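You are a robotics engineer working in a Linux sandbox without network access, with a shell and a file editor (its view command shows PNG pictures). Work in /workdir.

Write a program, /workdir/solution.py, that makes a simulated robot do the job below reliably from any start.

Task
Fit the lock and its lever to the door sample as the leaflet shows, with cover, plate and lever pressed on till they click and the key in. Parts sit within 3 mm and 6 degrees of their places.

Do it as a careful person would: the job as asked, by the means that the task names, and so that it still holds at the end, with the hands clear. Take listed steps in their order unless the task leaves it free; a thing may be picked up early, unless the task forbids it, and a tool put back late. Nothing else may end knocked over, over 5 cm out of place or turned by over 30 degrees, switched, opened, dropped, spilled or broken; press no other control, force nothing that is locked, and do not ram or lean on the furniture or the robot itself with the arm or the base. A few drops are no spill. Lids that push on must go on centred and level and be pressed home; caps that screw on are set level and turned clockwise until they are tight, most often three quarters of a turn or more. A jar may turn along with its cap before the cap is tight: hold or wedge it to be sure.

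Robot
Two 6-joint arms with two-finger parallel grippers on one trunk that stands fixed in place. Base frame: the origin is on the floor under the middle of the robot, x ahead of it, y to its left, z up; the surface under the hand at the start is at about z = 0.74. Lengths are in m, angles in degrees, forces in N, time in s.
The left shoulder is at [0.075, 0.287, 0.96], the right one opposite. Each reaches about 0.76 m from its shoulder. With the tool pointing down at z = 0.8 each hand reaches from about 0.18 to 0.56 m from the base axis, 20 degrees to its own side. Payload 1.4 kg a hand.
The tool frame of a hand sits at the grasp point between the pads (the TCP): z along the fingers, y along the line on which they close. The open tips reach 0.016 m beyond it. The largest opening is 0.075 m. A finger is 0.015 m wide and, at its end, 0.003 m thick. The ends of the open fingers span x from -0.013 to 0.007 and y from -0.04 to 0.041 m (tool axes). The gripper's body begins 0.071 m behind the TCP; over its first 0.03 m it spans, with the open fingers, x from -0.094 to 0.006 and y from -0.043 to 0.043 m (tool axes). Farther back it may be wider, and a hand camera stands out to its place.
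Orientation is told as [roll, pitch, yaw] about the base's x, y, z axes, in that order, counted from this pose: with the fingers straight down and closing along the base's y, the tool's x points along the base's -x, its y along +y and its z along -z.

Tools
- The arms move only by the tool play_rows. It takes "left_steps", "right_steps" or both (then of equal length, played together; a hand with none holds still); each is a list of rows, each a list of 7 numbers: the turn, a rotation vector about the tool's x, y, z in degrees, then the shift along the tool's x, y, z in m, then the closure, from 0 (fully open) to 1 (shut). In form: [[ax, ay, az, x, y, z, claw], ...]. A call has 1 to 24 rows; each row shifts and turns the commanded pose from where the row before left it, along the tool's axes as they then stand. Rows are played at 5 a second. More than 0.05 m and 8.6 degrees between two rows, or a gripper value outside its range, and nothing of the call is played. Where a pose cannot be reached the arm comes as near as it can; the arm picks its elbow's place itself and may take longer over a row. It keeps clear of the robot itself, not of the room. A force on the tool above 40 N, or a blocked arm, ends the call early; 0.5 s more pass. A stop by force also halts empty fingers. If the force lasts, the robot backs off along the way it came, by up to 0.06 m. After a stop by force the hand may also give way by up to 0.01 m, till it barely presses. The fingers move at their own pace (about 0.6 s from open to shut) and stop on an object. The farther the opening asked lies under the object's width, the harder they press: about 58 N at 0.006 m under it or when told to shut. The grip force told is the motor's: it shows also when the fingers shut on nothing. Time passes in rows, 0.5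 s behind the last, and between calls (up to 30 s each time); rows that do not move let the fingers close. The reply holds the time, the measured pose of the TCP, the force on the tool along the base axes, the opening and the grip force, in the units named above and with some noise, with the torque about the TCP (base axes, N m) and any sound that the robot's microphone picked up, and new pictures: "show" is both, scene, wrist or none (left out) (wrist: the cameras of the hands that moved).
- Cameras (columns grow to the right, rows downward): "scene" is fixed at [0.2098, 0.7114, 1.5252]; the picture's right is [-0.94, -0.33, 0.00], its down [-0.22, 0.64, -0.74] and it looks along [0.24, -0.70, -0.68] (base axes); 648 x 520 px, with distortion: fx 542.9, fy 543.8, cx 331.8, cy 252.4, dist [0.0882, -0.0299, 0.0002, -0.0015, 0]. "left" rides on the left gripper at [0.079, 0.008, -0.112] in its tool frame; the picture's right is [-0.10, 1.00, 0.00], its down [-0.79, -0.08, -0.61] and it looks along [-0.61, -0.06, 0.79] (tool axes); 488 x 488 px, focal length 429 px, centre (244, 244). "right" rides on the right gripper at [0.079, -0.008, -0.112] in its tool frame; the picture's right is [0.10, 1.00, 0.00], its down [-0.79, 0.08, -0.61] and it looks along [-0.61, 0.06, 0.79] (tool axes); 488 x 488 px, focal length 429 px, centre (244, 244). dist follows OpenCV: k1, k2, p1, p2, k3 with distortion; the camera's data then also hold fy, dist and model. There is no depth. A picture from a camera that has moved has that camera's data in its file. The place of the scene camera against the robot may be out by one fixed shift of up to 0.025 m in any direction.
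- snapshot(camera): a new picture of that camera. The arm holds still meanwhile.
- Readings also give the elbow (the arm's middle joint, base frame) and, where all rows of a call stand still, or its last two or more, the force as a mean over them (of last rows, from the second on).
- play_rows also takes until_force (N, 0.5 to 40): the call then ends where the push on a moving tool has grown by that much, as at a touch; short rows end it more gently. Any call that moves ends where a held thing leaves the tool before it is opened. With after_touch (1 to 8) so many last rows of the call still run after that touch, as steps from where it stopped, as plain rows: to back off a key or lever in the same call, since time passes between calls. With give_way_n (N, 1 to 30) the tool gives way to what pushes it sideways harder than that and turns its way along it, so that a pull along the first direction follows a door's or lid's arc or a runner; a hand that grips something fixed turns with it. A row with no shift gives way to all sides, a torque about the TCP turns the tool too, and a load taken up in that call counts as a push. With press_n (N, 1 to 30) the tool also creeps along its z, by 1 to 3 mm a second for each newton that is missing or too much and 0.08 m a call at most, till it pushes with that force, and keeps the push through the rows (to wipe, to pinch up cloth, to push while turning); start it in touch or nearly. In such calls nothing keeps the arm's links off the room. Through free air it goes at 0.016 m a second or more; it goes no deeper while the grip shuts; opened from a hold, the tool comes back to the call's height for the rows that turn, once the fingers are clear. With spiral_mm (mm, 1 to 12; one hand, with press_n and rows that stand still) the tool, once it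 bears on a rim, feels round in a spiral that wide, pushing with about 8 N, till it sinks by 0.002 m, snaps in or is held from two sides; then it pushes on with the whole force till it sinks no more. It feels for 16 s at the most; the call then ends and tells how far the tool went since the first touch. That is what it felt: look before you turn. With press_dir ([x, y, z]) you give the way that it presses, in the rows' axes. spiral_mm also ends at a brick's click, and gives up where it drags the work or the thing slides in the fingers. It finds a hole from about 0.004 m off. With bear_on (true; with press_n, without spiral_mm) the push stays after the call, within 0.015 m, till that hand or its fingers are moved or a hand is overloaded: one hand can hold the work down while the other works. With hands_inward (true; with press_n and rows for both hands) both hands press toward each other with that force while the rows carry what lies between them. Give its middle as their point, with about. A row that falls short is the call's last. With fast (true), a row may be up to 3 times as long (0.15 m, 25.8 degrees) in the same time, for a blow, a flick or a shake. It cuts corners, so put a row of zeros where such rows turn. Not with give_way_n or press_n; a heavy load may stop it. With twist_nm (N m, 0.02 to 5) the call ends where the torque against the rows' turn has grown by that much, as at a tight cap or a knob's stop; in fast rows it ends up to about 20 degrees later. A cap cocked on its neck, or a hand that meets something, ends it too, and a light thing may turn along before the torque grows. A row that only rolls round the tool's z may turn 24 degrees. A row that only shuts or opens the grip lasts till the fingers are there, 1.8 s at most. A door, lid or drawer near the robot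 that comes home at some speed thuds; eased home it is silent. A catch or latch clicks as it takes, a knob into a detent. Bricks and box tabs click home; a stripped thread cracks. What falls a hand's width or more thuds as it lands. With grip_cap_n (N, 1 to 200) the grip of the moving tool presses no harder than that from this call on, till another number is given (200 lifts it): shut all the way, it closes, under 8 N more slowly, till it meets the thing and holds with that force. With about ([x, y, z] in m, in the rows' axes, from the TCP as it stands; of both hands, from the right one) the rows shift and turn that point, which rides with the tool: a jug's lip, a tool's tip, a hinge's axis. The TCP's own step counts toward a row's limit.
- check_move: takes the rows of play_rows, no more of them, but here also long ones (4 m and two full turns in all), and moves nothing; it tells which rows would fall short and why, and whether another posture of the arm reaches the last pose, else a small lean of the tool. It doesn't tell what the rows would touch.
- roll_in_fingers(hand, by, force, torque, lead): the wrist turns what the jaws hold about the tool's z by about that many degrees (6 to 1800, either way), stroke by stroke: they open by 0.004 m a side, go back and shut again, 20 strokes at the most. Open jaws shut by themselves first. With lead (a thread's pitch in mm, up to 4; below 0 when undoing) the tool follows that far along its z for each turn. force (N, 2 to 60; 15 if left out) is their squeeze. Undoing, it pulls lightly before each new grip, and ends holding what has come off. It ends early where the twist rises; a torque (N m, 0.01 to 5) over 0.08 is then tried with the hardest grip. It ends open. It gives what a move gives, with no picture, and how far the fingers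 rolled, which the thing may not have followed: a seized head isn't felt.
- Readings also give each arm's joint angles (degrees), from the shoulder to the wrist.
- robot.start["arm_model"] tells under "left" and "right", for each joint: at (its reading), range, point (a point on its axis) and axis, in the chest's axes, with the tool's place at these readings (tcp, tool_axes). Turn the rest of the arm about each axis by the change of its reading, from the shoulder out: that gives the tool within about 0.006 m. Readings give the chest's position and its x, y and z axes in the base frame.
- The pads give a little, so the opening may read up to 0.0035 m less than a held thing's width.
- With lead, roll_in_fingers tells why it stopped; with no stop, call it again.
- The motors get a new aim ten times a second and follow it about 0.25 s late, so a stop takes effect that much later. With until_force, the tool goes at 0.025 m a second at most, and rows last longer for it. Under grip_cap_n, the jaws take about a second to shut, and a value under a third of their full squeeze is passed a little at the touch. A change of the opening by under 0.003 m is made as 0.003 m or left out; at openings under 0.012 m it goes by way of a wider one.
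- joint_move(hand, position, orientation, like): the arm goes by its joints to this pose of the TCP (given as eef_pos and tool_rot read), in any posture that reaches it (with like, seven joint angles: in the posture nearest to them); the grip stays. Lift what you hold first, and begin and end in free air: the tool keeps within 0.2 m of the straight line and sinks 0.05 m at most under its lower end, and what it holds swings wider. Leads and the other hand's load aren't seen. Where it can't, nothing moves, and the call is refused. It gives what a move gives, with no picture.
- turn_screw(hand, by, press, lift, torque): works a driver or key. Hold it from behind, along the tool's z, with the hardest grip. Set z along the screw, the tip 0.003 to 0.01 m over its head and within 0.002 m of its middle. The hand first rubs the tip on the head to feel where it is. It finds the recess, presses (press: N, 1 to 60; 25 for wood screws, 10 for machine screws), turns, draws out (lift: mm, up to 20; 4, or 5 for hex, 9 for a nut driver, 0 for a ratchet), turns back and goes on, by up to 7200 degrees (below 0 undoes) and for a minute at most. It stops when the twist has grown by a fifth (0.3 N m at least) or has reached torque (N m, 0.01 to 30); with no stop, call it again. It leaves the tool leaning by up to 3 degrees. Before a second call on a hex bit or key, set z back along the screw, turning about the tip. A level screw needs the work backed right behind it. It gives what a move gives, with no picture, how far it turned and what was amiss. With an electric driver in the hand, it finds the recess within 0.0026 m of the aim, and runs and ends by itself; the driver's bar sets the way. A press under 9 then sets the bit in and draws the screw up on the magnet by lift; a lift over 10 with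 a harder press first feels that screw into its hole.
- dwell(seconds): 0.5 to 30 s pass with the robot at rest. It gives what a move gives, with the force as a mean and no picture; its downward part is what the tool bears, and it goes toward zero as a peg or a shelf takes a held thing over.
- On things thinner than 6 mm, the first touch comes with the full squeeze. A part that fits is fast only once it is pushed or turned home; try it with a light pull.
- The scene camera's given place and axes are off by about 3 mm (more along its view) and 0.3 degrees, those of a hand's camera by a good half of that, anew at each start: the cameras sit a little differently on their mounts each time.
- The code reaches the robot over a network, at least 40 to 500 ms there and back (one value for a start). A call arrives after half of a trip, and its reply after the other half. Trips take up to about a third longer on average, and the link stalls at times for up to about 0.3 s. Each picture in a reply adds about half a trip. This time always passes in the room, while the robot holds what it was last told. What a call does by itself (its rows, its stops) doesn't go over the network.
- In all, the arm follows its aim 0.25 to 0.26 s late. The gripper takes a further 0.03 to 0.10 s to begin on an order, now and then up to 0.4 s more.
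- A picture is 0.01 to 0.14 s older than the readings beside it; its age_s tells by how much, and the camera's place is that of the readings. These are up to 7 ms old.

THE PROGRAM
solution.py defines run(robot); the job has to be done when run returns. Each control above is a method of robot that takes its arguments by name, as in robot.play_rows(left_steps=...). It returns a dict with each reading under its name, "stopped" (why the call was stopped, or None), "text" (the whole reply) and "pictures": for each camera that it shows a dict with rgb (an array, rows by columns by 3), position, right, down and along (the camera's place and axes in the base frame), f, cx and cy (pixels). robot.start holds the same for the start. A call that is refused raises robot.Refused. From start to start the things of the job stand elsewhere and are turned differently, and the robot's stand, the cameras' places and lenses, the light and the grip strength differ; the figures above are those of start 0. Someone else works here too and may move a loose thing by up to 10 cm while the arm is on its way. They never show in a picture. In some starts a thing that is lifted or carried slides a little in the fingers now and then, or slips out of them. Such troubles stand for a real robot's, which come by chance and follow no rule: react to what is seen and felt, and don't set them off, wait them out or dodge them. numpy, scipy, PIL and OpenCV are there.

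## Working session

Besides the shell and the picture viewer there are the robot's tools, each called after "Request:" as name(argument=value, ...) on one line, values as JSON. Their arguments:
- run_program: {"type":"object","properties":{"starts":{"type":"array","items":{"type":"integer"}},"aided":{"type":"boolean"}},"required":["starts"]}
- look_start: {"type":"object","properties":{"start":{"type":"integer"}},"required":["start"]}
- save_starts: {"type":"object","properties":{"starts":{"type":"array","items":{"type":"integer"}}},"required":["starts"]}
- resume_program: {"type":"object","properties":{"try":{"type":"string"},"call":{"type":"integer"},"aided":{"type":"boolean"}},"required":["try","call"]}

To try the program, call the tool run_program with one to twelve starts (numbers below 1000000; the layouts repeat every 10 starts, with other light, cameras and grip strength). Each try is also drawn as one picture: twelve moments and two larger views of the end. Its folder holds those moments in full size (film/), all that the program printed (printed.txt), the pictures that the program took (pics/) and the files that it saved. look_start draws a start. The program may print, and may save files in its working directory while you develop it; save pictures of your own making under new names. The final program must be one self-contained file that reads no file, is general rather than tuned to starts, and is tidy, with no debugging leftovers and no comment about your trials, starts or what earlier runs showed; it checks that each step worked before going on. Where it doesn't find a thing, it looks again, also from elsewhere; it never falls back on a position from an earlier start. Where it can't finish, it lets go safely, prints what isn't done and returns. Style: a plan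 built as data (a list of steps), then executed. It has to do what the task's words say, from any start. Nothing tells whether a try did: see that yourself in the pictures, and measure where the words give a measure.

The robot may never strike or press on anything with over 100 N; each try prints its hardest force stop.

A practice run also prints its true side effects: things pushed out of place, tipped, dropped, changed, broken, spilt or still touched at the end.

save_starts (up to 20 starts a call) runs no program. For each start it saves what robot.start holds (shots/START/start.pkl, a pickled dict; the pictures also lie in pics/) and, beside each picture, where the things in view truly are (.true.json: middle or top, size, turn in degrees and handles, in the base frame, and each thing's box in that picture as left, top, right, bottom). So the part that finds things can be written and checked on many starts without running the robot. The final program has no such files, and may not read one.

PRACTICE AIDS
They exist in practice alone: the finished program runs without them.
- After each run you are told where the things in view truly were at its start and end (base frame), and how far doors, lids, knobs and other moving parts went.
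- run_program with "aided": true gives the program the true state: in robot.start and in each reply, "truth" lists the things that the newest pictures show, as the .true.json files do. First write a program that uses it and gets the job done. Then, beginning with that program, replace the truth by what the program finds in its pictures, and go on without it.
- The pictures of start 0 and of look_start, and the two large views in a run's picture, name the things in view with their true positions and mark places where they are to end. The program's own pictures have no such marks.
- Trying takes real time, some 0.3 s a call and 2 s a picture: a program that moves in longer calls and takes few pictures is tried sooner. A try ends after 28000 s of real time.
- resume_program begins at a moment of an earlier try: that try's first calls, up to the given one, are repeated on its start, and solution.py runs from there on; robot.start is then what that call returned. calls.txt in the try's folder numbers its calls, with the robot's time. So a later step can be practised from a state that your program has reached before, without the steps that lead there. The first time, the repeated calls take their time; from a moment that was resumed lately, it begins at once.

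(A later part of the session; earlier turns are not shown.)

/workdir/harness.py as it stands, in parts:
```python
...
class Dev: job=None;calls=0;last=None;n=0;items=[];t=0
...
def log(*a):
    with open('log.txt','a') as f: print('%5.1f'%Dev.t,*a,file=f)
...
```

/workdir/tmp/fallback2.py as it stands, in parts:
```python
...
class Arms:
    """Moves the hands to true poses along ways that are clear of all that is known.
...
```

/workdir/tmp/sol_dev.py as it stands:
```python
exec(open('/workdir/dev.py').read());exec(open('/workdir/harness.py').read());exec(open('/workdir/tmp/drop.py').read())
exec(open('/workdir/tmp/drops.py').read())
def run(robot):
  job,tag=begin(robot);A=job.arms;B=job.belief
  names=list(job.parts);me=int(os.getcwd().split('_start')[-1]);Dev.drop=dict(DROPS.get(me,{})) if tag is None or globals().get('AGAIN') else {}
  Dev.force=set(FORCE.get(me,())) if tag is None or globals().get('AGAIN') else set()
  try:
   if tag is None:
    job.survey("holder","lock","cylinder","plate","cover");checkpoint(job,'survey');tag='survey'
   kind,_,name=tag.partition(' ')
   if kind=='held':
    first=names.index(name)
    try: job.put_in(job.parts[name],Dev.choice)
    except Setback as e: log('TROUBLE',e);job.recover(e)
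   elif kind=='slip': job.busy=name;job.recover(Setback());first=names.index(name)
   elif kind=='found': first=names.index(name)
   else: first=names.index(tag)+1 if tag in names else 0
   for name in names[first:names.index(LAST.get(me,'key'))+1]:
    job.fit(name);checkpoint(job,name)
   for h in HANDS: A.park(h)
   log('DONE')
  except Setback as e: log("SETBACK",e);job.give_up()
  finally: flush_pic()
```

```bash
cd /workdir && cat src/k_job.py
```

```text
# ---------------------------------------------------------------- the job

class Fitter:
    ATTEMPTS = 7

    def __init__(self, robot):
        self.eyes = Eyes(robot.start)
        self.arms = Arms(robot, self.eyes)
        self.lookout = Lookout(self.arms)
        self.planner = Planner(self.arms)
        self.belief = self.eyes.belief
        self.parts, self.strays = parts(), self.planner.strays
        self.grips, self.busy, self.missed = {}, None, set()

    def survey(self, *names):
        self.withdraw()
        self.lookout.survey(names)

    def withdraw(self):
        for hand in HANDS:
            self.arms.park(hand)

    def give_up(self):
        """Lays down what is held and draws the hands back, as far as that can be done."""
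        for step in (self.free_hands, self.withdraw):
            try:
                step()
            except Exception as trouble:
                print("Also: %s." % trouble)

    def fit(self, name):
        """Fetches a part and fits it. After a setback the part is searched for, and the step is begun again."""
        part, trouble = self.parts[name], None
        for _ in range(self.ATTEMPTS):
            try:
                if trouble:
                    self.recover(trouble)
                if self.belief.parent[name] != "door":
                    choice = self.fetch(part)
                    mark("held " + name, choice)
                    self.put_in(part, choice)
                return
            except Hopeless:
                raise
            except Setback as setback:
                note("TROUBLE", setback)
                trouble = setback
        raise trouble

    def fetch(self, part):
        """Gets a part into a hand that can fit it. If need be, it or things in its way are stood elsewhere first."""
        planner, self.busy = self.planner, part.name
        for _ in range(4):
            place = self.belief.place(part.name)
            others = [name for name in planner.loose() if name != part.name]
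            choice, unhindered = planner.choose(part, place), planner.choose(part, place, others)
            if choice and choice.cost < unhindered.cost + 12:
                break
            avoid = planner.swept(part, unhindered) if unhindered else []
            name = min(others, key=lambda key: self.arms.room(avoid, planner.placed([key]), False)) if avoid else part.name
            detour = name in planner.loose() and planner.detour(self.parts[name], avoid)
            if not detour:
                break
            self.stand_elsewhere(self.parts[name], detour)
            choice = None
        if choice:
            self.take(part, choice)
            return choice
        spares = planner.spare_pickings(part)
        relay = planner.relay(part, spares)
        if not relay:
            self.bring_nearer(part, spares)
            raise Setback("the %s could not be fitted from where it lay" % part.name)
        self.take(part, relay[0])
        choice = self.hand_over(part, relay[0].hand, True)
        return self.hand_over(part, choice.hand, False) if choice.goal is None else choice

    def put_in(self, part, choice):
        if part.name == "lock":
            self.slide_lock_in(choice.hand)
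            self.let_go(choice.hand, "door")
            self.push_lock_home(choice.hand, choice.grip)
            return
        clicks = self.arms.clicks
        self.fit_from_above(part, choice.hand, choice.goal)
        self.let_go(choice.hand, "door")
        if part.name in ("cover", "plate") and self.arms.clicks <= clicks:
            self.press_with_fingertips(part, choice)
        self.check_seat(part, choice)
        if part.snap and self.arms.clicks <= clicks:
            if part.name == "plate" and part.name in self.lookout.strayed:
                upturned = self.belief.between("table", part.name)[0] @ self.strays[part.name].reversal
                self.belief.put(part.name, "table", upturned, spread(0.5, 1))
                raise Moved("the plate does not click and seems to have fallen upside down")
            raise Setback("the %s does not click" % part.name)

    # -- after a setback

    def free_hands(self):
        """Draws empty hands back from their work, and lays down what a hand holds."""
        arms = self.arms
        for hand in HANDS:
            if not arms.held[hand] and not arms.parked(hand):
                with suppress(Setback):
                    arms.draw_back(hand, 0.03)
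                    arms.rise(hand, 0.02)
        for hand, name in list(arms.held.items()):
            if name:
                self.draw_out(self.parts[name], hand)
                arms.park(partner(hand))
                choice = self.planner.resting_place(self.parts[name], hand, self.actual_grip(hand))
                if not choice:
                    raise Hopeless("there is no room to lay down the " + name)
                self.set_down(self.parts[name], choice)

    def draw_out(self, part, hand):
        """Eases the arm and draws a held part straight back, if it is on the way into its seat."""
        arms, belief = self.arms, self.belief
        off = (belief.between("door", part.name)[0] - part.seat)[:3, 3]
        back = part.standoff + 0.008 + off @ part.way
        if back > 0.004 and np.linalg.norm(np.cross(off, part.way)) < 0.02:
            arms.glide(hand, belief.place(hand), rows=4, free=False)
            arms.glide(hand, shifted(belief.place(hand), -back * belief.place("door")[:3, :3] @ part.way), 0.004, free=False)

    def homes(self, part):
        """The poses in the holes of other things into which a part may have fallen back."""
        found = [("door", part.seat @ flat(0, 0, 0, spin)) for spin in part.turns[:1] if not part.snap and part.name != "lock"]
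        if part.name in ON_HOLDER:
            found.append(("holder", pose(np.array(ON_HOLDER[part.name][1]) * MM, turn(Y, ON_HOLDER[part.name][2]))))
        return found

    def recover(self, trouble):
        """Frees the hands and finds the part that they were busy with, which may have been set elsewhere or fallen."""
        name, lookout = self.busy, self.lookout
        self.free_hands()
        if isinstance(trouble, Moved):
            return
        if isinstance(trouble, Missing) and name not in self.missed | lookout.strayed:
            self.missed.add(name)
            if self.belief.parent[name] == "holder":
                return lookout.find_again("holder") or lookout.survey(["holder"])
            if lookout.find_again(name):
                return
        lookout.hunt(name, self.strays[name], self.homes(self.parts[name]))
        mark("found " + name)

    # -- taking and letting go

    def settle(self, hand, aim, tolerance, point=0 * Z, tries=8):
        """Corrects the tool's pose till one of its points is within a tolerance along each of its axes."""
        for _ in range(tries):
            off = inv(aim) @ self.belief.place(hand)
            note("  settle", (carry(off, point) - point) / MM, np.degrees(rotvec(off)))
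            if (np.abs(carry(off, point) - point) < tolerance).all() and np.abs(rotvec(off)).max() < np.radians(1.2):
                return True
            self.arms.glide(hand, aim, 0.006)
        return False

    def in_fingers(self, hand, shift_mm, turn_degrees):
        """The doubt about a held thing's pose after it may have slid between the pads."""
        slopes = adjoint(inv(self.belief.local[self.arms.held[hand]]) @ pose(0.008 * Z))
        return slopes @ spread(np.array([1, 0.2, 1]) * shift_mm, np.array([0.3, 1, 0.3]) * turn_degrees) @ slopes.T

    def look_at_load(self, hand):
        """Looks how a thing sits in the fingers."""
        name, picture = self.arms.held[hand], self.lookout.picture(hand)
        self.eyes.see(picture, name, (spread(0.5, 0.3), self.in_fingers(hand, 2.5, 3), self.in_fingers(hand, 6, 10)))
        if name == "spindle" or name == "rose" and name in self.lookout.strayed:
            self.eyes.see_lookalikes(picture, name)

    def actual_grip(self, hand):
        """The hand's grip as the part now sits in it."""
        grip = copy(self.grips[hand])
        grip.tool = grip.shut = inv(self.belief.local[self.arms.held[hand]])
        return grip

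    def grasp(self, part, choice):
        """Brings the fingers round a part by sight and shuts them."""
        arms, belief, name, hand, grip = self.arms, self.belief, part.name, choice.hand, choice.grip
        note("TAKE", name, hand, choice.cost, grip.tool[:3, 2] * 10, grip.width)

        def aim(back=0.0, far=0.0):
            tool = belief.place(name) @ shifted(grip.tool, -back * grip.way) @ pose(-far * Z)
            return arms.within_reach(hand, tool, 10 if back else 0)

        def watch():
            self.lookout.confirm(hand, name)
            distance, angle = apart(planned, belief.place(name))
            if distance > 0.02 or angle > 12:
                raise Moved("the %s has moved" % name)
        self.busy, planned = name, belief.place(name)
        far = [view for view in ((0.04, 0.06), (0.05, 0.035), (0.065, 0))
               if arms.admits(hand, aim(*view), also=arms.other_arm(hand))]
        for view in far[:1] + [(0.028, 0)]:
            arms.claw[hand] = 0.0 if view in far else max(0, 1 - grip.opening / arms.OPEN)
            arms.travel(hand, aim(*view))
            watch()
        arms.glide(hand, aim(0.016), 0.006)
        if grip.opening - grip.width < 0.01:
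            self.settle(hand, aim(0.016), grip.tolerance)
            watch()
        arms.glide(hand, aim(0.005), 0.006)
        self.settle(hand, aim(), 1.5 * grip.tolerance)
        watch()
        self.settle(hand, aim(), grip.tolerance)
        arms.idle_bias[hand] = arms.bias[hand]
        if grip.touch:
            arms.glide(hand, aim(-0.001), rows=4, force=-1.5 * arms.up(), point=0.015 * Z)
        off = six_of(inv(grip.tool) @ belief.between(name, hand)[0]) * (1, 0, 1, 1, 1, 1)
        width = arms.fingers(hand, 0)
        note("closed", width / MM, grip.width / MM, off)
        if not max(grip.width - 0.006, 0.4 * grip.width) < width < grip.width + 0.004:
            arms.fingers(hand, grip.opening)
            raise Missing("the fingers did not close on the %s" % name)
        belief.put(name, hand, inv(grip.shut @ nudge(off)), spread(0.5, 0.8))
        self.eyes.shapes[name], self.grips[hand] = self.strays[name].shape, grip
        arms.held[hand], arms.width[hand] = name, width
        arms.weight[hand] = part.weight, carry(belief.local[name], part.middle)

    def take(self, part, choice):
        arms, belief, hand = self.arms, self.belief, choice.hand
        stands_in_holder = belief.parent[part.name] == "holder"
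        on_seat = np.linalg.norm((belief.between("door", part.name)[0] - part.seat)[:2, 3]) < 0.008
        arms.park(partner(hand))
        self.grasp(part, choice)
        if stands_in_holder:
            self.pull_out(part, hand)
        else:
            lift = part.standoff if on_seat else part.lift
            arms.glide(hand, shifted(belief.place(hand), (lift + 0.008) * arms.up()), 0.006)
        self.check_hold(part, hand)

    def check_hold(self, part, hand):
        """Feels and looks how a part sits in the fingers that now bear it alone."""
        self.arms.weigh(hand, self.arms.weight[hand][1])
        self.belief.loosen(part.name, self.in_fingers(hand, 1.8, 2.5))
        self.look_at_load(hand)
        note("in hand", six_of(inv(self.grips[hand].tool) @ self.belief.between(part.name, hand)[0]), self.arms.weight[hand][0])

    def hand_over(self, part, giver, may_return):
        """Passes a part to the other hand and gives that hand's choice."""
        arms, taker = self.arms, partner(giver)
        for _ in range(3):
            relay = self.planner.relay(part, [Choice(0, giver, self.actual_grip(giver))], may_return)
            if not relay:
                break
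            arms.travel(giver, relay[0].goal @ relay[0].grip.tool)
            self.look_at_load(giver)
            if apart(relay[0].grip.tool, self.actual_grip(giver).tool)[1] < 4:
                self.grasp(part, relay[1])
                arms.glide(taker, self.belief.place(taker), rows=3, free=False)
                self.let_go(giver, taker)
                arms.draw_back(giver, 0.06)
                arms.park(giver)
                self.check_hold(part, taker)
                return relay[1]
        raise Setback("the %s cannot be passed to the other hand" % part.name)

    def pull_out(self, part, hand):
        """Draws a part upright out of the holder, rocking it a little. If the holder comes along, it goes back."""
        arms, belief = self.arms, self.belief
        held, weight = belief.local[part.name], arms.weight[hand]
        place = belief.between("holder", part.name)[0]
        upright = belief.place("holder") @ flat(*place[:3, 3], yaw_of(place))
        for tilt in (0 * Z, -Y, Y, X, -X):
            heights = np.r_[0, 0, np.linspace(0, part.lift + 0.008, 12), part.lift + 0.008]
            rocking = [0.7 * np.array([np.cos(2 * k), np.sin(2 * k), 0]) * (2 < k < 11) + tilt for k in range(len(heights))]
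            arms.trace(hand, [upright @ pose(height * Z) @ about(part.tip / MM, rot(np.radians(lean))) @ inv(held)
                              for height, lean in zip(heights, rocking)])
            excess = arms.weigh(hand, weight[1]) - part.weight
            note("excess", excess)
            if excess < 1 or excess < 2.2 and self.eyes.see(arms.picture(hand), "holder"):
                return
            arms.glide(hand, upright @ inv(held), 0.004, free=False)
            arms.weight[hand] = weight
            arms.glide(hand, upright @ inv(held), rows=4, free=False)
        raise Setback("the %s sticks in the holder" % part.name)

    def let_go(self, hand, parent, wider=0.0):
        """Leaves what a hand holds to a parent: eases the arm, opens the fingers and draws them back."""
        arms, belief, grip = self.arms, self.belief, self.grips[hand]
        way = belief.place(arms.held[hand])[:3, :3] @ grip.way
        arms.release(hand, parent)
        arms.glide(hand, belief.place(hand), rows=4, free=False)
        arms.fingers(hand, grip.opening + wider)
        arms.reach(hand, arms.within_reach(hand, shifted(belief.place(hand), -0.032 * way)), 0.006)

    def set_down(self, part, choice):
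        arms, belief, hand, name = self.arms, self.belief, choice.hand, part.name

        def aim(height):
            return belief.place("table") @ shifted(choice.goal, height * Z) @ inv(belief.local[name])
        arms.travel(hand, aim(0.02))
        self.look_at_load(hand)
        self.settle(hand, aim(0.008), 0.002)
        arms.glide(hand, aim(-0.002), 0.002, force=-(2 + part.weight) * Z, point=carry(belief.local[name], part.middle))
        self.let_go(hand, "table", 0.03 if name == "lock" and self.grips[hand] in part.grips else 0.0)

    def bring_nearer(self, part, spares):
        """Lays a part down in a handier place if it can be picked up at all, and else rakes it."""
        pickings = spares + [choice for hand in HANDS for choice in self.planner.pickings(hand, part, part.grips, 8)]
        for choice in cheapest_first(pickings)[:4]:
            if self.planner.resting_place(part, choice.hand, choice.grip):
                return self.take(part, choice)
        self.rake(part)

    def rake(self, part):
        """Pushes a part with the shut fingers, or draws it by a hole, to where there is more room."""
        arms, belief, choice = self.arms, self.belief, self.planner.rake(part)
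        if not choice:
            raise Hopeless("no hand can bring the %s to its place" % part.name)
        hand, name = choice.hand, part.name
        note("RAKE", name, hand, choice.cost, choice.goal / MM, (belief.place(name) @ choice.grip.tool)[:3, 2] * 10)
        arms.park(partner(hand))
        arms.claw[hand] = 1.0
        for height in (0.04, 0.02):
            arms.travel(hand, shifted(belief.place(name) @ choice.grip.tool, height * Z))
            self.lookout.confirm(hand, name)
        tool, shift = belief.place(name) @ choice.grip.tool, belief.place("table")[:3, :3] @ choice.goal
        self.settle(hand, tool, 0.0015, tries=4)
        force = 0.4 * part.weight * unit(shift) - 2 * choice.grip.touch * arms.up()
        arms.glide(hand, tool, rows=3, force=force * Z, point=0.015 * Z)
        arms.glide(hand, shifted(tool, shift + 0.006 * unit(shift)), 0.004, force=force, point=0.015 * Z)
        note("  raked", (belief.place(hand) - tool)[:3, 3] / MM)
        belief.local[name] = shifted(belief.local[name], choice.goal)
        arms.glide(hand, shifted(belief.place(hand), -0.006 * unit(shift)), rows=4, free=False)
        arms.rise(hand, 0.04)

    def stand_elsewhere(self, part, choice):
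        self.take(part, choice)
        self.set_down(part, choice)
        place = self.belief.local[part.name]
        resting = flat(*place[:2, 3], 0, yaw_of(place)) @ self.eyes.kinds[part.name].resting
        self.belief.put(part.name, "table", resting, spread((3, 3, 0.4), (0.1, 0.1, 3)))
        self.lookout.confirm(choice.hand, part.name)

    # -- the lock

    def lock_tool(self, hand, depth, inset=0.0, rise=0.0, yaw=0.0, pitch=0.0):
        """The tool's pose that puts the lock's leading corner so many millimetres into the mortise."""
        place = shifted(self.parts["lock"].seat, np.array([depth - LOCK_DEPTH, inset, rise]) * MM)
        askew = about(LEADING_CORNER, turn(Z, yaw) @ turn(Y, pitch))
        return self.belief.place("door") @ place @ askew @ inv(self.belief.local["lock"])

    def lock_corner(self):
        """Depth, inset and rise of the lock's leading corner in millimetres."""
        off = inv(self.parts["lock"].seat) @ self.belief.between("door", "lock")[0]
        corner = carry(off, LEADING_CORNER * MM) / MM - LEADING_CORNER + LOCK_DEPTH * X
        note("  corner", corner, np.degrees(rotvec(off)))
        return corner

    def catch_mortise(self, hand, offset):
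        """Sets the lock's leading corner on the door's edge and slides it up or down till it drops in."""
        arms = self.arms
        corner = carry(self.belief.local["lock"], LEADING_CORNER * MM)
        arms.glide(hand, self.lock_tool(hand, 1.5, 5, offset, 3, 3), 0.003, free=False)
        depth, _, rise = self.lock_corner()
        way, strength = -np.sign(rise - offset), 0.0
        for _ in range(12):
            force = np.array([2, 0, way * strength])
            arms.glide(hand, self.lock_tool(hand, depth + 1, 5, offset, 3, 3), force=force, point=corner)
            depth, _, rise = self.lock_corner()
            if depth > 3.5:
                return True
            way, strength = (-way, 0.3) if way * (rise - offset) > 1.5 else (way, strength + 0.4)
        return False

    def slide_lock_in(self, hand):
        """Leads the lock into the mortise, corner first, as far as the fingers can follow."""
        arms = self.arms
        corner, rear = carry(self.belief.local["lock"], np.array([LEADING_CORNER, (24.7, -30, 0)]) * MM)
        arms.travel(hand, self.lock_tool(hand, -12, 5, 25, 3, 3))
        for offset in (0, 0, -1.5, 1.5, 0, -3, 3):
            for back in (-12, -8):
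                self.belief.loosen("lock", spread(0.3, 0.5))
                self.look_at_load(hand)
                arms.glide(hand, self.lock_tool(hand, back, 5, offset, 3, 3), 0.006)
            if not self.catch_mortise(hand, offset):
                continue
            depth = min(self.lock_corner()[0], 6)
            arms.glide(hand, self.lock_tool(hand, depth, -1, 0, 3, 1), rows=4, force=np.array([1.5, -1.5, 0]), point=corner)
            arms.glide(hand, self.lock_tool(hand, 14, -1, 0, 1.5), 0.002, force=np.array([2, -1, 0]), point=corner)
            for push in np.arange(2, 7, 0.5):
                depth = self.lock_corner()[0]
                if depth > 48:
                    return
                arms.glide(hand, self.lock_tool(hand, min(depth + 15, 50)), 0.003, force=push * X, point=rear)
            arms.glide(hand, self.lock_tool(hand, -8), 0.004, force=-X, point=rear)
        raise Setback("the lock does not go into the mortise")

    def push_lock_home(self, hand, grip):
        """Pushes the forend into its recess with the shut fingers."""
        arms, belief, seat = self.arms, self.belief, self.parts["lock"].seat
        tip = max(hand_shape(0.002).cloud, key=lambda corner: grip.tool[0, :3] @ corner)

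        def aim(out, y):
            place = carry(seat, np.array([-55 - out, y, 0]) * MM) - grip.tool[:3, :3] @ tip
            return belief.place("door") @ pose(place, grip.tool[:3, :3])
        arms.fingers(hand, 0.002)
        for y, allowed in ((-30, 1.2), (-45, 1.8), (-12, 2.4), (-30, 3)):
            belief.loosen("lock", spread((2, 0.5, 0.5), 0.3))
            self.lookout.look(hand, "lock")
            out = LOCK_DEPTH - self.lock_corner()[0]
            self.settle(hand, aim(out + 6, y), 0.002)
            arms.glide(hand, aim(out - 2, y), 0.004, free=False)
            arms.glide(hand, aim(0, y), 0.003, force=2.5 * X, point=tip)
            note("  tip", (inv(aim(0, y)) @ belief.place(hand))[:3, 3] / MM)
            arms.glide(hand, aim(0, y), rows=5, force=9 * X, point=tip)
            arms.glide(hand, belief.place(hand), rows=4, force=X, point=tip)
            short = (aim(0, y) - belief.place(hand))[0, 3] / MM
            note("  short", short)
            arms.glide(hand, aim(30, y), 0.006)
            belief.put("lock", "door", shifted(seat, -max(short, 0) * MM * X), spread((2, 0.5, 0.4), 0.2))
            self.lookout.look(hand, "lock")
            if short < allowed and self.lock_corner()[0] > LOCK_DEPTH - 3 - allowed:
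                belief.put("lock", "door", seat, spread(0.3, 0.1))
                return
        raise Hopeless("the lock does not go home")

    # -- the parts that go in from above

    def over_seat(self, part, seat, height, twist=0.0):
        """The tool's pose that holds a part at a height over its seat."""
        place = shifted(seat, height * Z) @ about(part.tip / MM, turn(Z, twist))
        return self.belief.place("door") @ place @ inv(self.belief.local[part.name])

    def off_seat(self, part, seat):
        """How far the part's tip is from its place, along the door's axes."""
        place = self.belief.between("door", part.name)[0]
        off = carry(place, part.tip) - carry(seat, part.tip)
        note("  off", off / MM, np.degrees(rotvec(place @ inv(seat))))
        return off

    def hover(self, part, hand, seat):
        """Brings a part just over where it goes in, by sight."""
        for height in (part.standoff + 0.004, part.standoff, part.catches[0] + 0.004):
            self.look_at_load(hand)
            aim = self.over_seat(part, seat @ part.entry, height)
            self.settle(hand, aim, 0.0015, carry(self.belief.local[part.name], part.tip), 3)

    def hook_on(self, part, hand, seat):
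        """Sets a tilted part on, draws its low end against what it goes over, and levels it."""
        tip, height = carry(self.belief.local[part.name], part.tip), part.catches[0] - 0.0015
        for entry, force in ((part.entry, (0, 0, -1.2)), (part.entry, (0, -2.9, -1.5)), (np.eye(4), (0, -2, -2))):
            self.arms.glide(hand, self.over_seat(part, seat @ entry, height - 0.001), 0.003, 4, force=np.array(force), point=tip)
            height = self.off_seat(part, seat)[2]
        return height < part.catches[0] - 0.0025

    def feel_in(self, part, hand, seat, play):
        """Lowers a part with a light push. Where it catches, it is nudged and twisted about till it sinks."""
        arms = self.arms
        tip = carry(self.belief.local[part.name], part.tip)
        if not part.askew:
            arms.glide(hand, self.over_seat(part, seat, part.catches[0] - 0.0025), 0.002, free=False)
        elif not self.hook_on(part, hand, seat):
            return False
        lowest, stalls, strength = part.catches[0], 0, 0.0
        while stalls < 14:
            *aside, height = self.off_seat(part, seat)
            if np.hypot(*aside) > 0.007 or height < -0.006:
                return False
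            if height < part.snap + 0.0015:
                return True
            if height < lowest - 0.002:
                lowest, stalls, strength = height, 0, 0.0
                goal = max([height - 0.015, -0.002] + [catch - 0.002 for catch in part.catches if catch < height - 0.001])
                arms.glide(hand, self.over_seat(part, seat, goal), 0.003, 3, force=-0.6 * Z, point=tip)
                continue
            stalls += 1
            if stalls == 4:
                self.look_at_load(hand)
            strength = np.clip(strength + (0.35 if np.hypot(*aside) < 0.002 else -0.2), 0, 2.5)
            nudge_way = unit(np.array([np.cos(2.4 * stalls), np.sin(2.4 * stalls)]) - np.divide(aside, 0.0012))
            twist = part.twists * play * min((stalls - 1) / 9, 1) * np.sin(1.9 * stalls)
            force = np.r_[strength * nudge_way, -1.3 - 0.1 * stalls]
            arms.glide(hand, self.over_seat(part, seat, height - 0.001, twist), 0.003, 4, force=force, point=tip)
        return False

    def bear(self, hand, aim, point, force):
        """Bears down with a point of the tool, at the height at which it is, over where an aim would have it."""
        up = self.arms.up()
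        height = (carry(self.belief.place(hand), point) - carry(aim, point)) @ up
        note("  bear", (carry(self.belief.place(hand), point) - carry(aim, point)) / MM)
        self.arms.glide(hand, shifted(aim, (height - 0.001) * up), rows=4, force=-force * up, point=point)

    def press(self, hand, aim, point):
        """Gives ever harder shoves till there is a click."""
        arms, clicks = self.arms, self.arms.clicks
        for force in (12, 16, 20, 24, 28, 32):
            self.bear(hand, aim, point, 8)
            if arms.clicks <= clicks:
                arms.shove(hand, (8 - force) * arms.up())
                note("  shove", force)
            if arms.clicks > clicks:
                return

    def press_with_fingertips(self, part, choice):
        """Presses a flat part that was let go, with a fingertip on either side of its hole."""
        arms, hand, tool = self.arms, choice.hand, shifted(choice.grip.tool, 0.007 * Z)
        tips = inv(tool)[:3, 3]

        def aim(height):
            return self.belief.place("door") @ shifted(choice.goal, height * Z) @ tool
        arms.fingers(hand, 0.037)
        self.lookout.look(hand, part.name)
        self.settle(hand, aim(0.008), 0.0015)
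        arms.glide(hand, aim(0.001), 0.002, force=-3 * arms.up(), point=tips)
        self.press(hand, aim(0), tips)
        arms.glide(hand, self.belief.place(hand), rows=4, free=False)
        arms.rise(hand, 0.025)
        arms.fingers(hand, choice.grip.opening)

    def straighten(self, part, hand, seat):
        """Turns the lever on the spindle till it points the right way, which only the other hand's camera can see."""
        arms, belief, other = self.arms, self.belief, partner(hand)
        views = (view for viewer, view in self.lookout.viewpoints(carry(belief.place(part.name), 0.08 * X + 0.05 * Z), 0.02)
                 if viewer == other and arms.admits(other, view, 0.03, arms.other_arm(other)))
        arms.claw[other] = 0.0
        for view in islice(views, 2):
            arms.travel(other, view)
            for _ in range(4):
                belief.loosen(part.name, spread((2, 1, 2), (0.3, 0.7, 3)))
                seen = self.lookout.look(other, part.name, quality=0.55, count=80)
                note("  straighten", yaw_of(inv(seat) @ belief.between("door", part.name)[0]))
                if not seen or abs(yaw_of(inv(seat) @ belief.between("door", part.name)[0])) < 1:
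                    break
                self.bear(hand, self.over_seat(part, seat, 0), belief.local[part.name][:3, 3], 1.5)
            if seen:
                break
        arms.park(other)

    def fit_from_above(self, part, hand, seat):
        arms = self.arms
        arms.travel(hand, self.over_seat(part, seat @ part.entry, part.standoff + 0.012))
        for *aside, play in ((0, 0, 3.5), (0, 0, 6), (-1.2, 0, 9), (1.2, 0, 9), (0, 1.2, 12), (0, -1.2, 12)):
            clicks, aim = arms.clicks, shifted(seat, np.r_[aside, 0] * MM)
            self.hover(part, hand, aim)
            if self.feel_in(part, hand, aim, play):
                if part.name == "lever" and arms.clicks <= clicks:
                    self.straighten(part, hand, seat)
                home, point = self.over_seat(part, seat, 0), self.belief.local[part.name][:3, 3]
                if not part.snap:
                    self.bear(hand, home, point, 3)
                elif arms.clicks <= clicks:
                    self.press(hand, home, point)
                return
            note("AGAIN")
            self.draw_out(part, hand)
            arms.glide(hand, self.over_seat(part, seat @ part.entry, part.standoff + 0.008), 0.004)
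            self.belief.loosen(part.name, self.in_fingers(hand, 1.5, 2))
        raise Setback("the %s does not go in" % part.name)

    def check_seat(self, part, choice):
        """Looks whether a part that was let go sits in its place."""
        self.belief.put(part.name, "door", choice.goal, spread((0.4, 0.4, 1.5), (0.5, 0.5, 2)))
        seen = self.lookout.look(choice.hand, part.name, doubts=(spread(0.5, 0.3), spread((0.5, 0.5, 5), 1)))
        if not seen or self.off_seat(part, choice.goal)[2] > 0.003:
            raise Setback("the %s does not sit in its place" % part.name)


def mark(*what):
    pass
```

```bash
cd /workdir
cp tmp/sol_dev.py solution.py && cat >> solution.py <<'EOF'
_send=Arms.send
def send(self,hand,rows):
    log('SEND',hand,len(rows),'aim',self.aim[hand])
    try: return _send(self,hand,rows)
    finally: log('   q',self.belief.q[hand],'read',Dev.reply[hand+'_joint angles'],Dev.reply[hand+'_eef_pos'],Dev.reply[hand+'_tool_rot'])
Arms.send=send
_abs=Arms.absorb
def absorb(self,reply):
    Dev.reply=reply;return _abs(self,reply)
Arms.absorb=absorb
_route=Arms.route
def route(self,hand,goal):
    w=_route(self,hand,goal);log('ROUTE',hand,*[np.round(q) for q in w]);return w
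Arms.route=route
EOF
cat src/j_plan.py; cat src/z_main.py
```

```text
# ---------------------------------------------------------------- choosing hands and grips

class Choice:
    """A hand, a grip and the pose that the part is to be brought to."""

    def __init__(self, cost, hand, grip, goal=None):
        self.cost, self.hand, self.grip, self.goal = cost, hand, grip, goal


def cheapest_first(choices):
    return sorted((choice for choice in choices if choice.cost < np.inf), key=lambda choice: choice.cost)


class Planner:
    SPOTS = list(product(np.arange(0.28, 0.47, 0.045), np.arange(-0.3, 0.31, 0.06)))
    MEETINGS = np.array(list(product((0.35, 0.42), (-0.07, 0, 0.07), (TABLE + 0.13, TABLE + 0.2))))

    def __init__(self, arms):
        self.arms, self.eyes, self.belief = arms, arms.eyes, arms.belief
        self.strays, self.random = strays(), np.random.default_rng(0)

    def placed(self, names):
        return [(self.eyes.shapes[name], self.belief.place(name)) for name in names]

    def loose(self):
        """The small parts that stand on the table."""
        return [name for name in ("cylinder", "plate", "cover")
                if name in self.eyes.shapes and self.belief.parent[name] == "table"]

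    def fitted(self):
        return ["door"] + [name for name in ("cylinder", "rose", "cover", "plate") if self.belief.parent[name] == "door"]

    def beneath(self, part, place):
        """The stands, and the things that a part at this place rests on or against."""
        shape = self.eyes.shapes[part.name]
        return [name for name, other in self.eyes.shapes.items() if name != part.name
                and (name in ("holder", "rest") or gap(shape, place, other, self.belief.place(name), 0.003) < 0.003)]

    def pick_poses(self, hand, part, grip, place):
        """The tool's poses for taking a part that stands at a place: coming near, holding, lifted."""
        tool = place @ grip.tool
        near = self.arms.within_reach(hand, shifted(tool, -0.032 * place[:3, :3] @ grip.way))
        return [near, tool, shifted(tool, (part.lift + 0.008) * Z)]

    def seat_poses(self, part, grip, seat):
        """The tool's poses for fitting a part: before its seat and in it."""
        door = self.belief.place("door")
        return [door @ shifted(seat, -part.standoff * part.way) @ part.entry @ grip.shut,
                door @ shifted(seat, -0.03 * part.way[0] * part.way) @ grip.shut]

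    def strain(self, hand, poses):
        """A cost for nearing the joints' limits, without bound beyond them."""
        margin = self.arms.margin(hand, np.array(poses)).min(0)
        return np.where(margin < 3, np.inf, 30 / np.maximum(margin, 3))

    def bodies(self, hand, part, grip, tool):
        """The hand, the forearm, the wrist and the part at a pose of the tool."""
        load = self.eyes.shapes[part.name], inv(grip.tool)
        return self.arms.bodies(hand, self.arms.chains[hand].joints(tool), grip.opening, load)

    def crowding(self, hand, part, grip, poses, support, without=()):
        """A cost for coming near other things, without bound at a touch. The fingertips may near the support."""
        arms, others = self.arms, (part.name, *support, *without)
        obstacles, supports = arms.obstacles(hand, others), self.placed(support)
        loose = self.placed(name for name in self.loose() if name not in others)
        least, tips = 0.015, 0.0005
        for tool in poses:
            gripper, *arm, load = self.bodies(hand, part, grip, tool)
            least = arms.room([(hand_shape(grip.opening, False), tool), *arm], supports, limit=least - 0.002) + 0.002
            least = arms.room([gripper, *arm], obstacles, False, least)
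            least = arms.room([load], loose, False, least)
            tips = arms.room([gripper], supports, limit=0.0005) if tips > 0 else tips
            if least < 0.004 or tips < -0.0025:
                return np.inf
        return 0.05 / least + 2000 * (0.0005 - tips)

    def seatings(self, hand, part, grips):
        """For each of these grips, the choices of a seat that the hand reaches."""
        seats = [part.seat @ flat(0, 0, 0, spin) for spin in part.turns]
        for grip in grips:
            poses = np.array([self.seat_poses(part, grip, seat) for seat in seats]).transpose(1, 0, 2, 3)
            yield from cheapest_first(Choice(grip.cost + cost, hand, grip, seat)
                                      for cost, seat in zip(self.strain(hand, poses), seats))[:3]

    def clear_at_seat(self, part, choice, without=()):
        poses = self.seat_poses(part, choice.grip, choice.goal)
        return self.crowding(choice.hand, part, choice.grip, poses, self.fitted(), without)

    def choose(self, part, place, without=()):
        """The best way to bring a part from a place straight to its seat, or None."""
        options, support = [], self.beneath(part, place)
        for hand, grip in product(HANDS, part.grips if tilt_of(place) < 30 else ()):
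            if self.strain(hand, [place @ grip.tool]) < np.inf:
                cost = self.strain(hand, self.pick_poses(hand, part, grip, place))
                options += [Choice(option.cost + cost, hand, grip, option.goal) for option in self.seatings(hand, part, [grip])]
        best = Choice(np.inf, None, None)
        for option in cheapest_first(options):
            if option.cost + 6.5 >= best.cost:
                break
            hand, grip = option.hand, option.grip
            option.cost += self.crowding(hand, part, grip, self.pick_poses(hand, part, grip, place), support, without)
            if option.cost < best.cost:
                option.cost += self.clear_at_seat(part, option, without)
            best = min(best, option, key=lambda choice: choice.cost)
        return best if best.hand else None

    def swept(self, part, choice):
        """The shapes of arm and part at the poses that a choice leads through."""
        hand, grip = choice.hand, choice.grip
        poses = self.pick_poses(hand, part, grip, self.belief.place(part.name)) + self.seat_poses(part, grip, choice.goal)
        return [body for tool in poses for body in self.bodies(hand, part, grip, tool)]

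    def pickings(self, hand, part, grips, most):
        """The cheapest of these grips with which a hand can take the part where it is."""
        place, found = self.belief.place(part.name), []
        support = self.beneath(part, place)
        for choice in cheapest_first(Choice(grip.cost + self.strain(hand, self.pick_poses(hand, part, grip, place)), hand, grip)
                                     for grip in grips if self.strain(hand, [place @ grip.tool]) < np.inf):
            choice.cost += self.crowding(hand, part, choice.grip, self.pick_poses(hand, part, choice.grip, place), support)
            found = cheapest_first(found + [choice])
            if len(found) == most:
                break
        return found

    def fittings(self, hand, part, most):
        """The cheapest grips with which a hand can fit the part, each with its seat."""
        found = []
        for choice in cheapest_first(self.seatings(hand, part, part.grips)):
            if len(found) < most and all(choice.grip is not other.grip for other in found):
                choice.cost += self.clear_at_seat(part, choice)
                found = cheapest_first(found + [choice])
        return found

    def detour(self, part, avoid=()):
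        """The best way to stand a part on a free spot of the table from which it can be fitted, or None."""
        place, table = self.belief.place(part.name), self.belief.place("table")
        firsts = [choice for hand in HANDS if tilt_of(place) < 30 for choice in self.pickings(hand, part, part.grips, 16)]
        seconds = [choice for hand in HANDS for choice in self.fittings(hand, part, 4)]
        shape, resting = self.eyes.shapes[part.name], self.eyes.kinds[part.name].resting
        obstacles = self.arms.obstacles(None, [part.name]) + list(avoid)
        options = []
        for x, y in self.SPOTS if firsts and seconds else ():
            room = self.arms.room([(shape, table @ flat(x, y, 0, 0) @ resting)], obstacles, False, 0.07)
            goals = np.array([flat(x, y, 0, yaw) @ resting for yaw in range(0, 360, 20)])
            there, onward = (np.array([choice.cost + self.strain(choice.hand, [table @ goals @ choice.grip.tool])
                                       for choice in group]) for group in (firsts, seconds))
            for goal, first, cost in zip(goals, there.argmin(0), there.min(0) + onward.min(0)) if room > 0.035 else ():
                cost += 0.2 / room + 5 * apart(table @ goal, place)[0]
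                options.append(Choice(cost, firsts[first].hand, firsts[first].grip, goal))
        found = []
        for option in cheapest_first(options)[:60]:
            if len(found) < 5 and all(apart(option.goal, other.goal)[0] > 0.01 for other in found):
                poses = self.pick_poses(option.hand, part, option.grip, table @ option.goal)
                option.cost += self.strain(option.hand, poses) + self.crowding(option.hand, part, option.grip, poses, ())
                onward = option.cost < np.inf and self.choose(part, table @ option.goal)
                if onward:
                    option.cost += onward.cost
                    found.append(option)
        return min(found, key=lambda option: option.cost, default=None)

    # -- passing a part from hand to hand

    def hindrance(self, part, first, second, taker):
        """A cost for how a hand with the first grip is in the way of one that takes the second, and in its sight."""
        least = 0.015
        for back, other_back, opening in ((0, 0, first.opening), (0, 0.015, first.width), (0, 0.03, first.width),
                                          (0.015, 0, first.opening), (0.03, 0, first.opening)):
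            least = gap(hand_shape(opening), shifted(first.tool, -back * first.way),
                        hand_shape(second.opening), shifted(second.tool, -other_back * second.way), least)
            if least < 0.005:
                return np.inf
        giver, eye = inv(first.tool), (second.tool @ self.belief.local[taker + " camera"])[:3, 3]
        points = self.eyes.shapes[part.name].seen_from(eye)[:, :3]
        return 0.06 / least + 20 * hand_shape(first.width).hides(carry(giver, points), carry(giver, eye)).mean()

    def meeting(self, part, first, second):
        """The cost and the pose of the part at which the hands of two choices best meet."""
        arms, shape = self.arms, self.eyes.shapes[part.name]
        places = np.tile(np.eye(4), (15000, 1, 1))
        places[:, :3, :3] = Rotation.from_quat(self.random.normal(size=(len(places), 4))).as_matrix()
        places[:, :3, 3] = self.random.choice(self.MEETINGS, len(places)) - places[:, :3, :3] @ shape.middle
        tools = {choice: [choice.grip.tool, shifted(choice.grip.tool, -0.035 * choice.grip.way) @ pose(-0.06 * Z)]
                 for choice in (first, second)}
        costs = sum(2 * self.strain(choice.hand, [places @ tool for tool in tools[choice]]) for choice in tools)
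        costs += 20 * ((places @ np.r_[shape.middle, 1])[:, 2] - TABLE) + 0.7 * part.weight * (1 - places[:, 2, 2] ** 2)
        obstacles = arms.obstacles(None, [part.name])
        for k in [k for k in np.argsort(costs)[:40] if costs[k] < np.inf]:
            giver, leaving, taker, coming = [self.bodies(choice.hand, part, choice.grip, places[k] @ tool)
                                             for choice in tools for tool in tools[choice]]
            room = min(arms.room(giver + leaving[:-1] + taker[:-1] + coming[:-1], obstacles),
                       arms.room(giver[1:-1], taker, False), arms.room(taker[1:-1], giver, False))
            if room > 0.025:
                return costs[k], places[k]
        return np.inf, None

    def go_betweens(self, hand, part):
        """The cheapest grips with which a hand can hold a part so that the other one can take it and fit it."""
        stray, lasts = self.strays[part.name], self.fittings(partner(hand), part, 6)
        grips = [grip for pinch in stray.pinches for grip in pinch.free_grips()
                 if lasts and gap(hand_shape(grip.opening), grip.tool, stray.shape, np.eye(4)) > 0.001]
        costs = [min(last.cost + self.hindrance(part, grip, last.grip, last.hand) for last in lasts) for grip in grips]
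        return cheapest_first(Choice(grip.cost + cost + 10, hand, grip) for grip, cost in zip(grips, costs))[:40]

    def relay(self, part, firsts, may_return=True):
        """The best of some ways to hold a part for the other hand, with that hand's way to take it; or None.

        That hand takes the part so as to fit it, or else, with no goal, so as to pass it back.
        """
        seconds = {hand: self.fittings(hand, part, 45) + (self.go_betweens(hand, part) if may_return else [])
                   for hand in {partner(first.hand) for first in firsts}}
        pairs = sorted(((first.cost + second.cost, first, second) for first in firsts for second in seconds[partner(first.hand)]),
                       key=lambda pair: pair[0])
        best, tries = (np.inf, None), 0
        for cost, first, second in pairs:
            if cost + 10 > best[0] or tries > 60:
                break
            cost += self.hindrance(part, first.grip, second.grip, second.hand)
            if cost + 6 < best[0]:
                tries += 1
                more, place = self.meeting(part, first, second)
                if cost + more < best[0] and (second.goal is not None or self.relay(part, [second], False)):
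                    best = cost + more, (Choice(cost + more, first.hand, first.grip, place), second)
        return best[1]

    def spare_pickings(self, part):
        """The ways to pick up a part that lies anyhow."""
        stray = self.strays[part.name]
        place, relief = self.belief.between("table", part.name)[0], Relief(self.eyes, [part.name])
        grips = [grip for pinch in stray.pinches for grip in pinch.grips(place, relief)
                 if gap(hand_shape(grip.opening, False), grip.tool, stray.shape, np.eye(4)) > 0.001]
        if part.name == "lock" and tilt_of(place) > 150:
            grips += [grip.moved(about((0, -17, 0), turn(X, 180))) for grip in part.grips]
        return [choice for hand in HANDS for choice in self.pickings(hand, part, grips, 40)]

    def remoteness(self, point):
        """How far a point lies outside the region that the hands reach well."""
        reach = min(np.linalg.norm((point - chain.base)[:2]) for chain in self.arms.chains.values())
        return max(reach - 0.4, 0) + max(0.3 - point[0], 0) + 0.3 * abs(point[1])

    def shifts(self, shape, place, below):
        """Yields costs and shifts that slide a thing over what lies below it, toward the robot and into free room."""
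        table, middle = self.belief.place("table"), carry(place, shape.middle)
        obstacles = [(other, there) for other, there in self.arms.obstacles(None) if other is not shape]
        for angle, length in product(range(0, 360, 20), (0.04, 0.07, 0.1, 0.14)):
            shift = turn(Z, angle) @ X * length
            drops = below.drop(carry(place, shape.cloud) + np.linspace(0, 1, 10)[:, None, None] * shift)
            before, after = self.remoteness(middle), self.remoteness(middle + shift)
            if drops.min() > min(drops[0], 0) - 0.002 and after < max(before, 0.2):
                room = self.arms.room([(shape, table @ shifted(place, shift))], obstacles, False, 0.06)
                yield 150 * (after - before) + 40 * length - 300 * room + 300 * abs(drops[-1]), shift

    def rake(self, part):
        """The best way to set the shut fingers beside a part or into its hole and move it, or None. Its goal is the shift."""
        shape, table = self.eyes.shapes[part.name], self.belief.place("table")
        place, below = self.belief.between("table", part.name)[0], Relief(self.eyes, [part.name])
        grips, options = grips_from_above(2 * Z, 0, range(0, 360, 30), slack=0), []
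        tools, costs = np.array([grip.tool for grip in grips]), np.array([grip.cost for grip in grips])
        for cost, shift in self.shifts(shape, place, below):
            line = carry(place, shape.middle) - unit(shift) * np.arange(0.2, 0, -0.002)[:, None]
            spot = line[np.argmax(shape.distances(carry(inv(place), line)) < 0.012)] * (1, 1, 0)
            spot -= below.drop(spot + np.linspace(0, 1, 20)[:, None] * shift) * Z
            holes = [(carry(place, hole) + 0.001 * Z, True) for hole in self.strays[part.name].holes]
            for hand, (start, hooked) in product(HANDS, [(spot, False), *holes]):
                strains = self.strain(hand, [table @ pose(start + step) @ tools for step in (0.03 * Z, 0 * Z, shift)])
                options += [Choice(cost + more, hand, grip, (start, shift, hooked)) for more, grip in zip(costs + strains, grips)]
        support = self.beneath(part, table @ place)
        for option in cheapest_first(options)[:3000]:
            grip = copy(option.grip)
            spot, shift, grip.touch = option.goal
            grip.tool = inv(place) @ pose(spot) @ grip.tool
            poses = [shifted(table @ place @ grip.tool, step) for step in (0.03 * Z, 0 * Z, 0.5 * shift, shift)]
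            if (gap(hand_shape(0, not grip.touch), grip.tool, shape, np.eye(4)) > 0.003
                    and self.crowding(option.hand, part, grip, poses, support) < np.inf):
                return Choice(option.cost, option.hand, grip, shift)
        return None

    def resting_place(self, part, hand, grip):
        """Where a hand can best lay down what it holds, or None. The lock goes on the door, its front over the edge."""
        stray, table, options, found = self.strays[part.name], self.belief.place("table"), [], []
        for y, pitch in product((0, -40, 40), range(0, 17, 4)) if part.name == "lock" else ():
            place = pose(np.array([-22, y, 7]) * MM) @ about(LEADING_CORNER - 7 * Z, turn(Y, pitch))
            options.append(Choice(pitch - 40, hand, grip, self.belief.local["door"] @ place))
        for down in [-Z, *stray.downs]:
            lying = pose(axes=lying_on(down).as_matrix()) @ pose(-stray.shape.middle)
            low = carry(lying, stray.shape.cloud)[:, 2].min()
            fall = max(low + 0.003 - carry(lying @ grip.tool, hand_shape(grip.opening).cloud)[:, 2].min(), 0)
            options += [Choice(400 * fall + 10 * abs(y), hand, grip, flat(x, y, fall - low, yaw) @ lying)
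                        for (x, y), yaw in product(self.SPOTS, range(0, 360, 30))]
        for option in options:
            option.cost += self.strain(hand, [table @ shifted(option.goal, height * Z) @ grip.tool for height in (0, 0.04)])
        for option in cheapest_first(options):
            hovering = stray.shape, table @ shifted(option.goal, 0.015 * Z)
            if len(found) < 12 and self.arms.room([hovering], self.arms.obstacles(hand), False) > 0.012:
                option.cost += self.crowding(hand, part, grip, [table @ option.goal @ grip.tool], ["door"])
                found = cheapest_first(found + [option])
        return found[0] if found else None


# ---------------------------------------------------------------- the plan

PLAN = [
    ("survey", "holder", "lock", "cylinder", "plate", "cover"),
    ("fit", "lock"),
    ("fit", "cylinder"),
    ("fit", "spindle"),
    ("fit", "rose"),
    ("fit", "cover"),
    ("fit", "plate"),
    ("fit", "lever"),
    ("fit", "key"),
    ("withdraw",),
]


def run(robot):
    fitter = Fitter(robot)
    for number, (action, *things) in enumerate(PLAN):
        try:
            getattr(fitter, action)(*things)
        except Exception as trouble:
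            print("Stopped: %s." % trouble)
            print("Not done: %s." % "; ".join(" ".join(step) for step in PLAN[number:]))
            fitter.give_up()
            return
    print("The lock and its lever are fitted and the key is in.")
```

Request:
run_program(starts=[141])

```text
start 141: the program ran to its end; ended at 124 s after 30 calls; force stops 0; side effects: none; picture: runs/077_start141/film.png
truly, at the start (base frame, m): mortise lock middle [0.623, 0.281, 0.771], turned -62.0 degrees; lock cylinder middle [0.251, -0.301, 0.774], turned -180.0 degrees; square spindle middle [0.43, -0.368, 0.791], turned -65.0 degrees; handle rose middle [0.5, -0.352, 0.769], turned -65.0 degrees; door key middle [0.487, -0.49, 0.772], turned -65.0 degrees; rose cover middle [0.338, -0.006, 0.745], turned 15.0 degrees; keyhole plate middle [0.376, 0.243, 0.744], turned 157.0 degrees; door lever middle [0.593, -0.441, 0.798], turned -65.0 degrees; fittings holder middle [0.498, -0.419, 0.768], turned -65.0 degrees
truly, at the end (base frame, m): mortise lock middle [0.623, 0.281, 0.771], turned -62.0 degrees; lock cylinder middle [0.251, -0.301, 0.774], turned -180.0 degrees; square spindle middle [0.43, -0.368, 0.791], turned -65.0 degrees; handle rose middle [0.5, -0.352, 0.769], turned -65.0 degrees; door key middle [0.487, -0.49, 0.772], turned -65.0 degrees; rose cover middle [0.338, -0.006, 0.745], turned 15.0 degrees; keyhole plate middle [0.376, 0.243, 0.744], turned 157.0 degrees; door lever middle [0.593, -0.441, 0.798], turned -65.0 degrees; drain grate middle [0.431, 0.485, 0.76], turned -90.0 degrees; grate rest middle [0.431, 0.485, 0.749], turned -90.0 degrees; dip tube middle [0.535, 0.482, 0.761], turned -90.0 degrees
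Also: the right hand cannot reach where it is needed.
```

```bash
cd /workdir && tail -26 runs/077_start141/log.txt | cut -c1-260; grep -c "robot's body" runs/*/log.txt | grep -v ":0"
```

```text
102.2   pic 10 l cover 0.82/137/0.94 s3 [ 0.   0.   0.3 -0.2 -0.1  0. ]
102.2 ROUTE left [ 39.  -8. 105.  81.  90.  -1.] [ 39.  -8. 105.  81.  90.  -1.] [-20. -10. 104.  83.  90.  -0.] [-20. -10. 104.  83.  90.  -0.]
102.2 SEND left 15 aim [-19.37 -10.67 103.22  85.05  91.36  -0.96]
107.8    q [-19.24 -10.57 103.26  84.91  91.31  -0.88] read [-19.4, -10.6, 0.0, 103.3, 84.8, 91.3, -0.9] [0.2334, 0.3658, 1.026] [1.4, -2.4, 18.5]
107.8 ROUTE right [ 19. -10. 104.  83.  90.   0.] [ 19. -10. 104.  83.  90.   0.] [ 25.  -2. 138.  51. 104. -65.] [ 25.  -2. 138.  51. 104. -65.]
107.8 SEND right 18 aim [ 25.67  -2.13 137.65  52.66 105.17 -66.03]
112.1    q [ 25.38  -2.58 137.57  53.02 104.82 -65.82] read [-25.4, -2.6, 0.0, 137.6, 53.0, 75.2, 65.9] [0.2528, -0.3016, 0.8731] [-1.4, 16.8, -92.6]
112.1   pic 11 r cylinder 0.52/154/0.76 s-1 NEW
112.1 ROUTE right [ 25.  -3. 138.  51. 103. -65.] [ 25. -45. 138.  82. 103. -65.] [ -4. -50. 139.  82.  90.  85.] [ -4.  -8. 139.  49.  90.  85.]
112.1 SEND right 24 aim [ 13.78 -46.92 138.22  83.83  99.02  -5.84]
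115.8 CALL 27 play_rows {} F [0.0, 1.3, -1.0] right hand out of reach, approached as far as the arm can: row 9 (row 9: the arm would meet the robot's body; short by 0.01 m and 1.0 degrees)
115.8    q [ 25.27 -37.68 138.07  78.51 104.74 -66.57] read [-25.0, -37.6, 0.0, 138.1, 78.5, 75.3, 66.7] [0.1827, -0.2675, 0.9589] [7.0, 13.1, -90.8]
115.8 SEND right 8 aim [ 25.11 -36.01 128.43  86.87 104.46 -66.41]
118.0    q [ 25.36 -36.17 128.52  86.78 104.74 -65.55] read [-25.4, -36.1, 0.0, 128.5, 86.8, 75.3, 65.6] [0.1821, -0.2684, 0.998] [7.0, 13.0, -90.1]
118.0 ROUTE right [ 25. -36. 129.  85. 103. -65.] [ 25. -78. 129.  85. 103. -65.] [ -4. -50. 139.  82.  90.  85.] [ -4.  -8. 139.  49.  90.  85.]
118.0 SEND right 24 aim [ 16.15 -68.97 131.92  85.18 100.19 -19.22]
123.1 CALL 29 play_rows {} F [0.1, 1.9, 0.5] right hand out of reach, approached as far as the arm can: row 20 (row 20: the arm would meet the robot's body; short by 0.006 m and 7.0 degrees)
123.1    q [-162.87  -47.89  132.65  133.59   79.57  136.28] read [-17.7, -73.8, 0.0, 130.2, 85.3, 79.1, 43.2] [0.1315, -0.2589, 1.0174] [34.6, -20.5, -63.5]
123.1 INSIST -52.42672919677537 [0, 0]
123.1 SETBACK the right hand cannot reach where it is needed
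123.1 INSIST -47.42192322060282 [0, 0]
123.1 ROUTE right [-163.  -48.  133.  131.   78.  137.] [-163.  -48.  133.  131.   78.  137.] [ 20. -10. 104.  83.  90.   0.] [ 20. -10. 104.  83.  90.   0.]
123.1 SEND right 24 aim [-133.78  -41.71  128.06   87.     81.68  113.69]
124.1 CALL 30 play_rows {} F [0.3, 1.1, -0.4] right hand out of reach, approached as far as the arm can: row 1 (row 1: the arm would meet the robot's body; short by 0.023 m and 7.0 degrees)
124.1    q [-162.64  -47.89  132.63  133.51   79.29  136.53] read [-17.6, -73.8, 0.0, 130.2, 85.3, 79.1, 43.3] [0.1315, -0.2587, 1.0174] [34.6, -20.4, -63.6]
124.1 INSIST -52.352891524951474 [0, 0]
runs/014_start29/log.txt:4
runs/015_start29/log.txt:2
runs/037_start41/log.txt:107
runs/038_start48/log.txt:2
runs/039_start50/log.txt:11
runs/039_start56/log.txt:110
runs/044_start46/log.txt:119
runs/076_start141/log.txt:3
runs/077_start141/log.txt:3
```

```bash
cd /workdir && cat mont.py; python mont.py tmp/m.png 7 0.45 $(ls runs/075_start146/pics/*.png | awk -F/ '{n=substr($4,1,3)+0; if(n>=36 && n<=132) print}')
```

```text
import sys,cv2,numpy as np
def mont(files,out,cols=3,scale=1.0,labels=None):
    ims=[cv2.imread(f) if isinstance(f,str) else f for f in files]
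    ims=[cv2.resize(i,None,fx=scale,fy=scale,interpolation=cv2.INTER_CUBIC if scale>1 else cv2.INTER_AREA) for i in ims]
    h=max(i.shape[0] for i in ims);w=max(i.shape[1] for i in ims)
    rows=(len(ims)+cols-1)//cols
    M=np.zeros((rows*h,cols*w,3),np.uint8)
    for k,i in enumerate(ims):
        M[k//cols*h:k//cols*h+i.shape[0],k%cols*w:k%cols*w+i.shape[1]]=i
        t=labels[k] if labels else (files[k][-24:] if isinstance(files[k],str) else str(k))
        cv2.putText(M,t,(k%cols*w+3,k//cols*h+14),0,0.45,(0,255,255),1)
    cv2.imwrite(out,M)
if __name__=='__main__':
    mont(sys.argv[4:],sys.argv[1],int(sys.argv[2]),float(sys.argv[3]))
```

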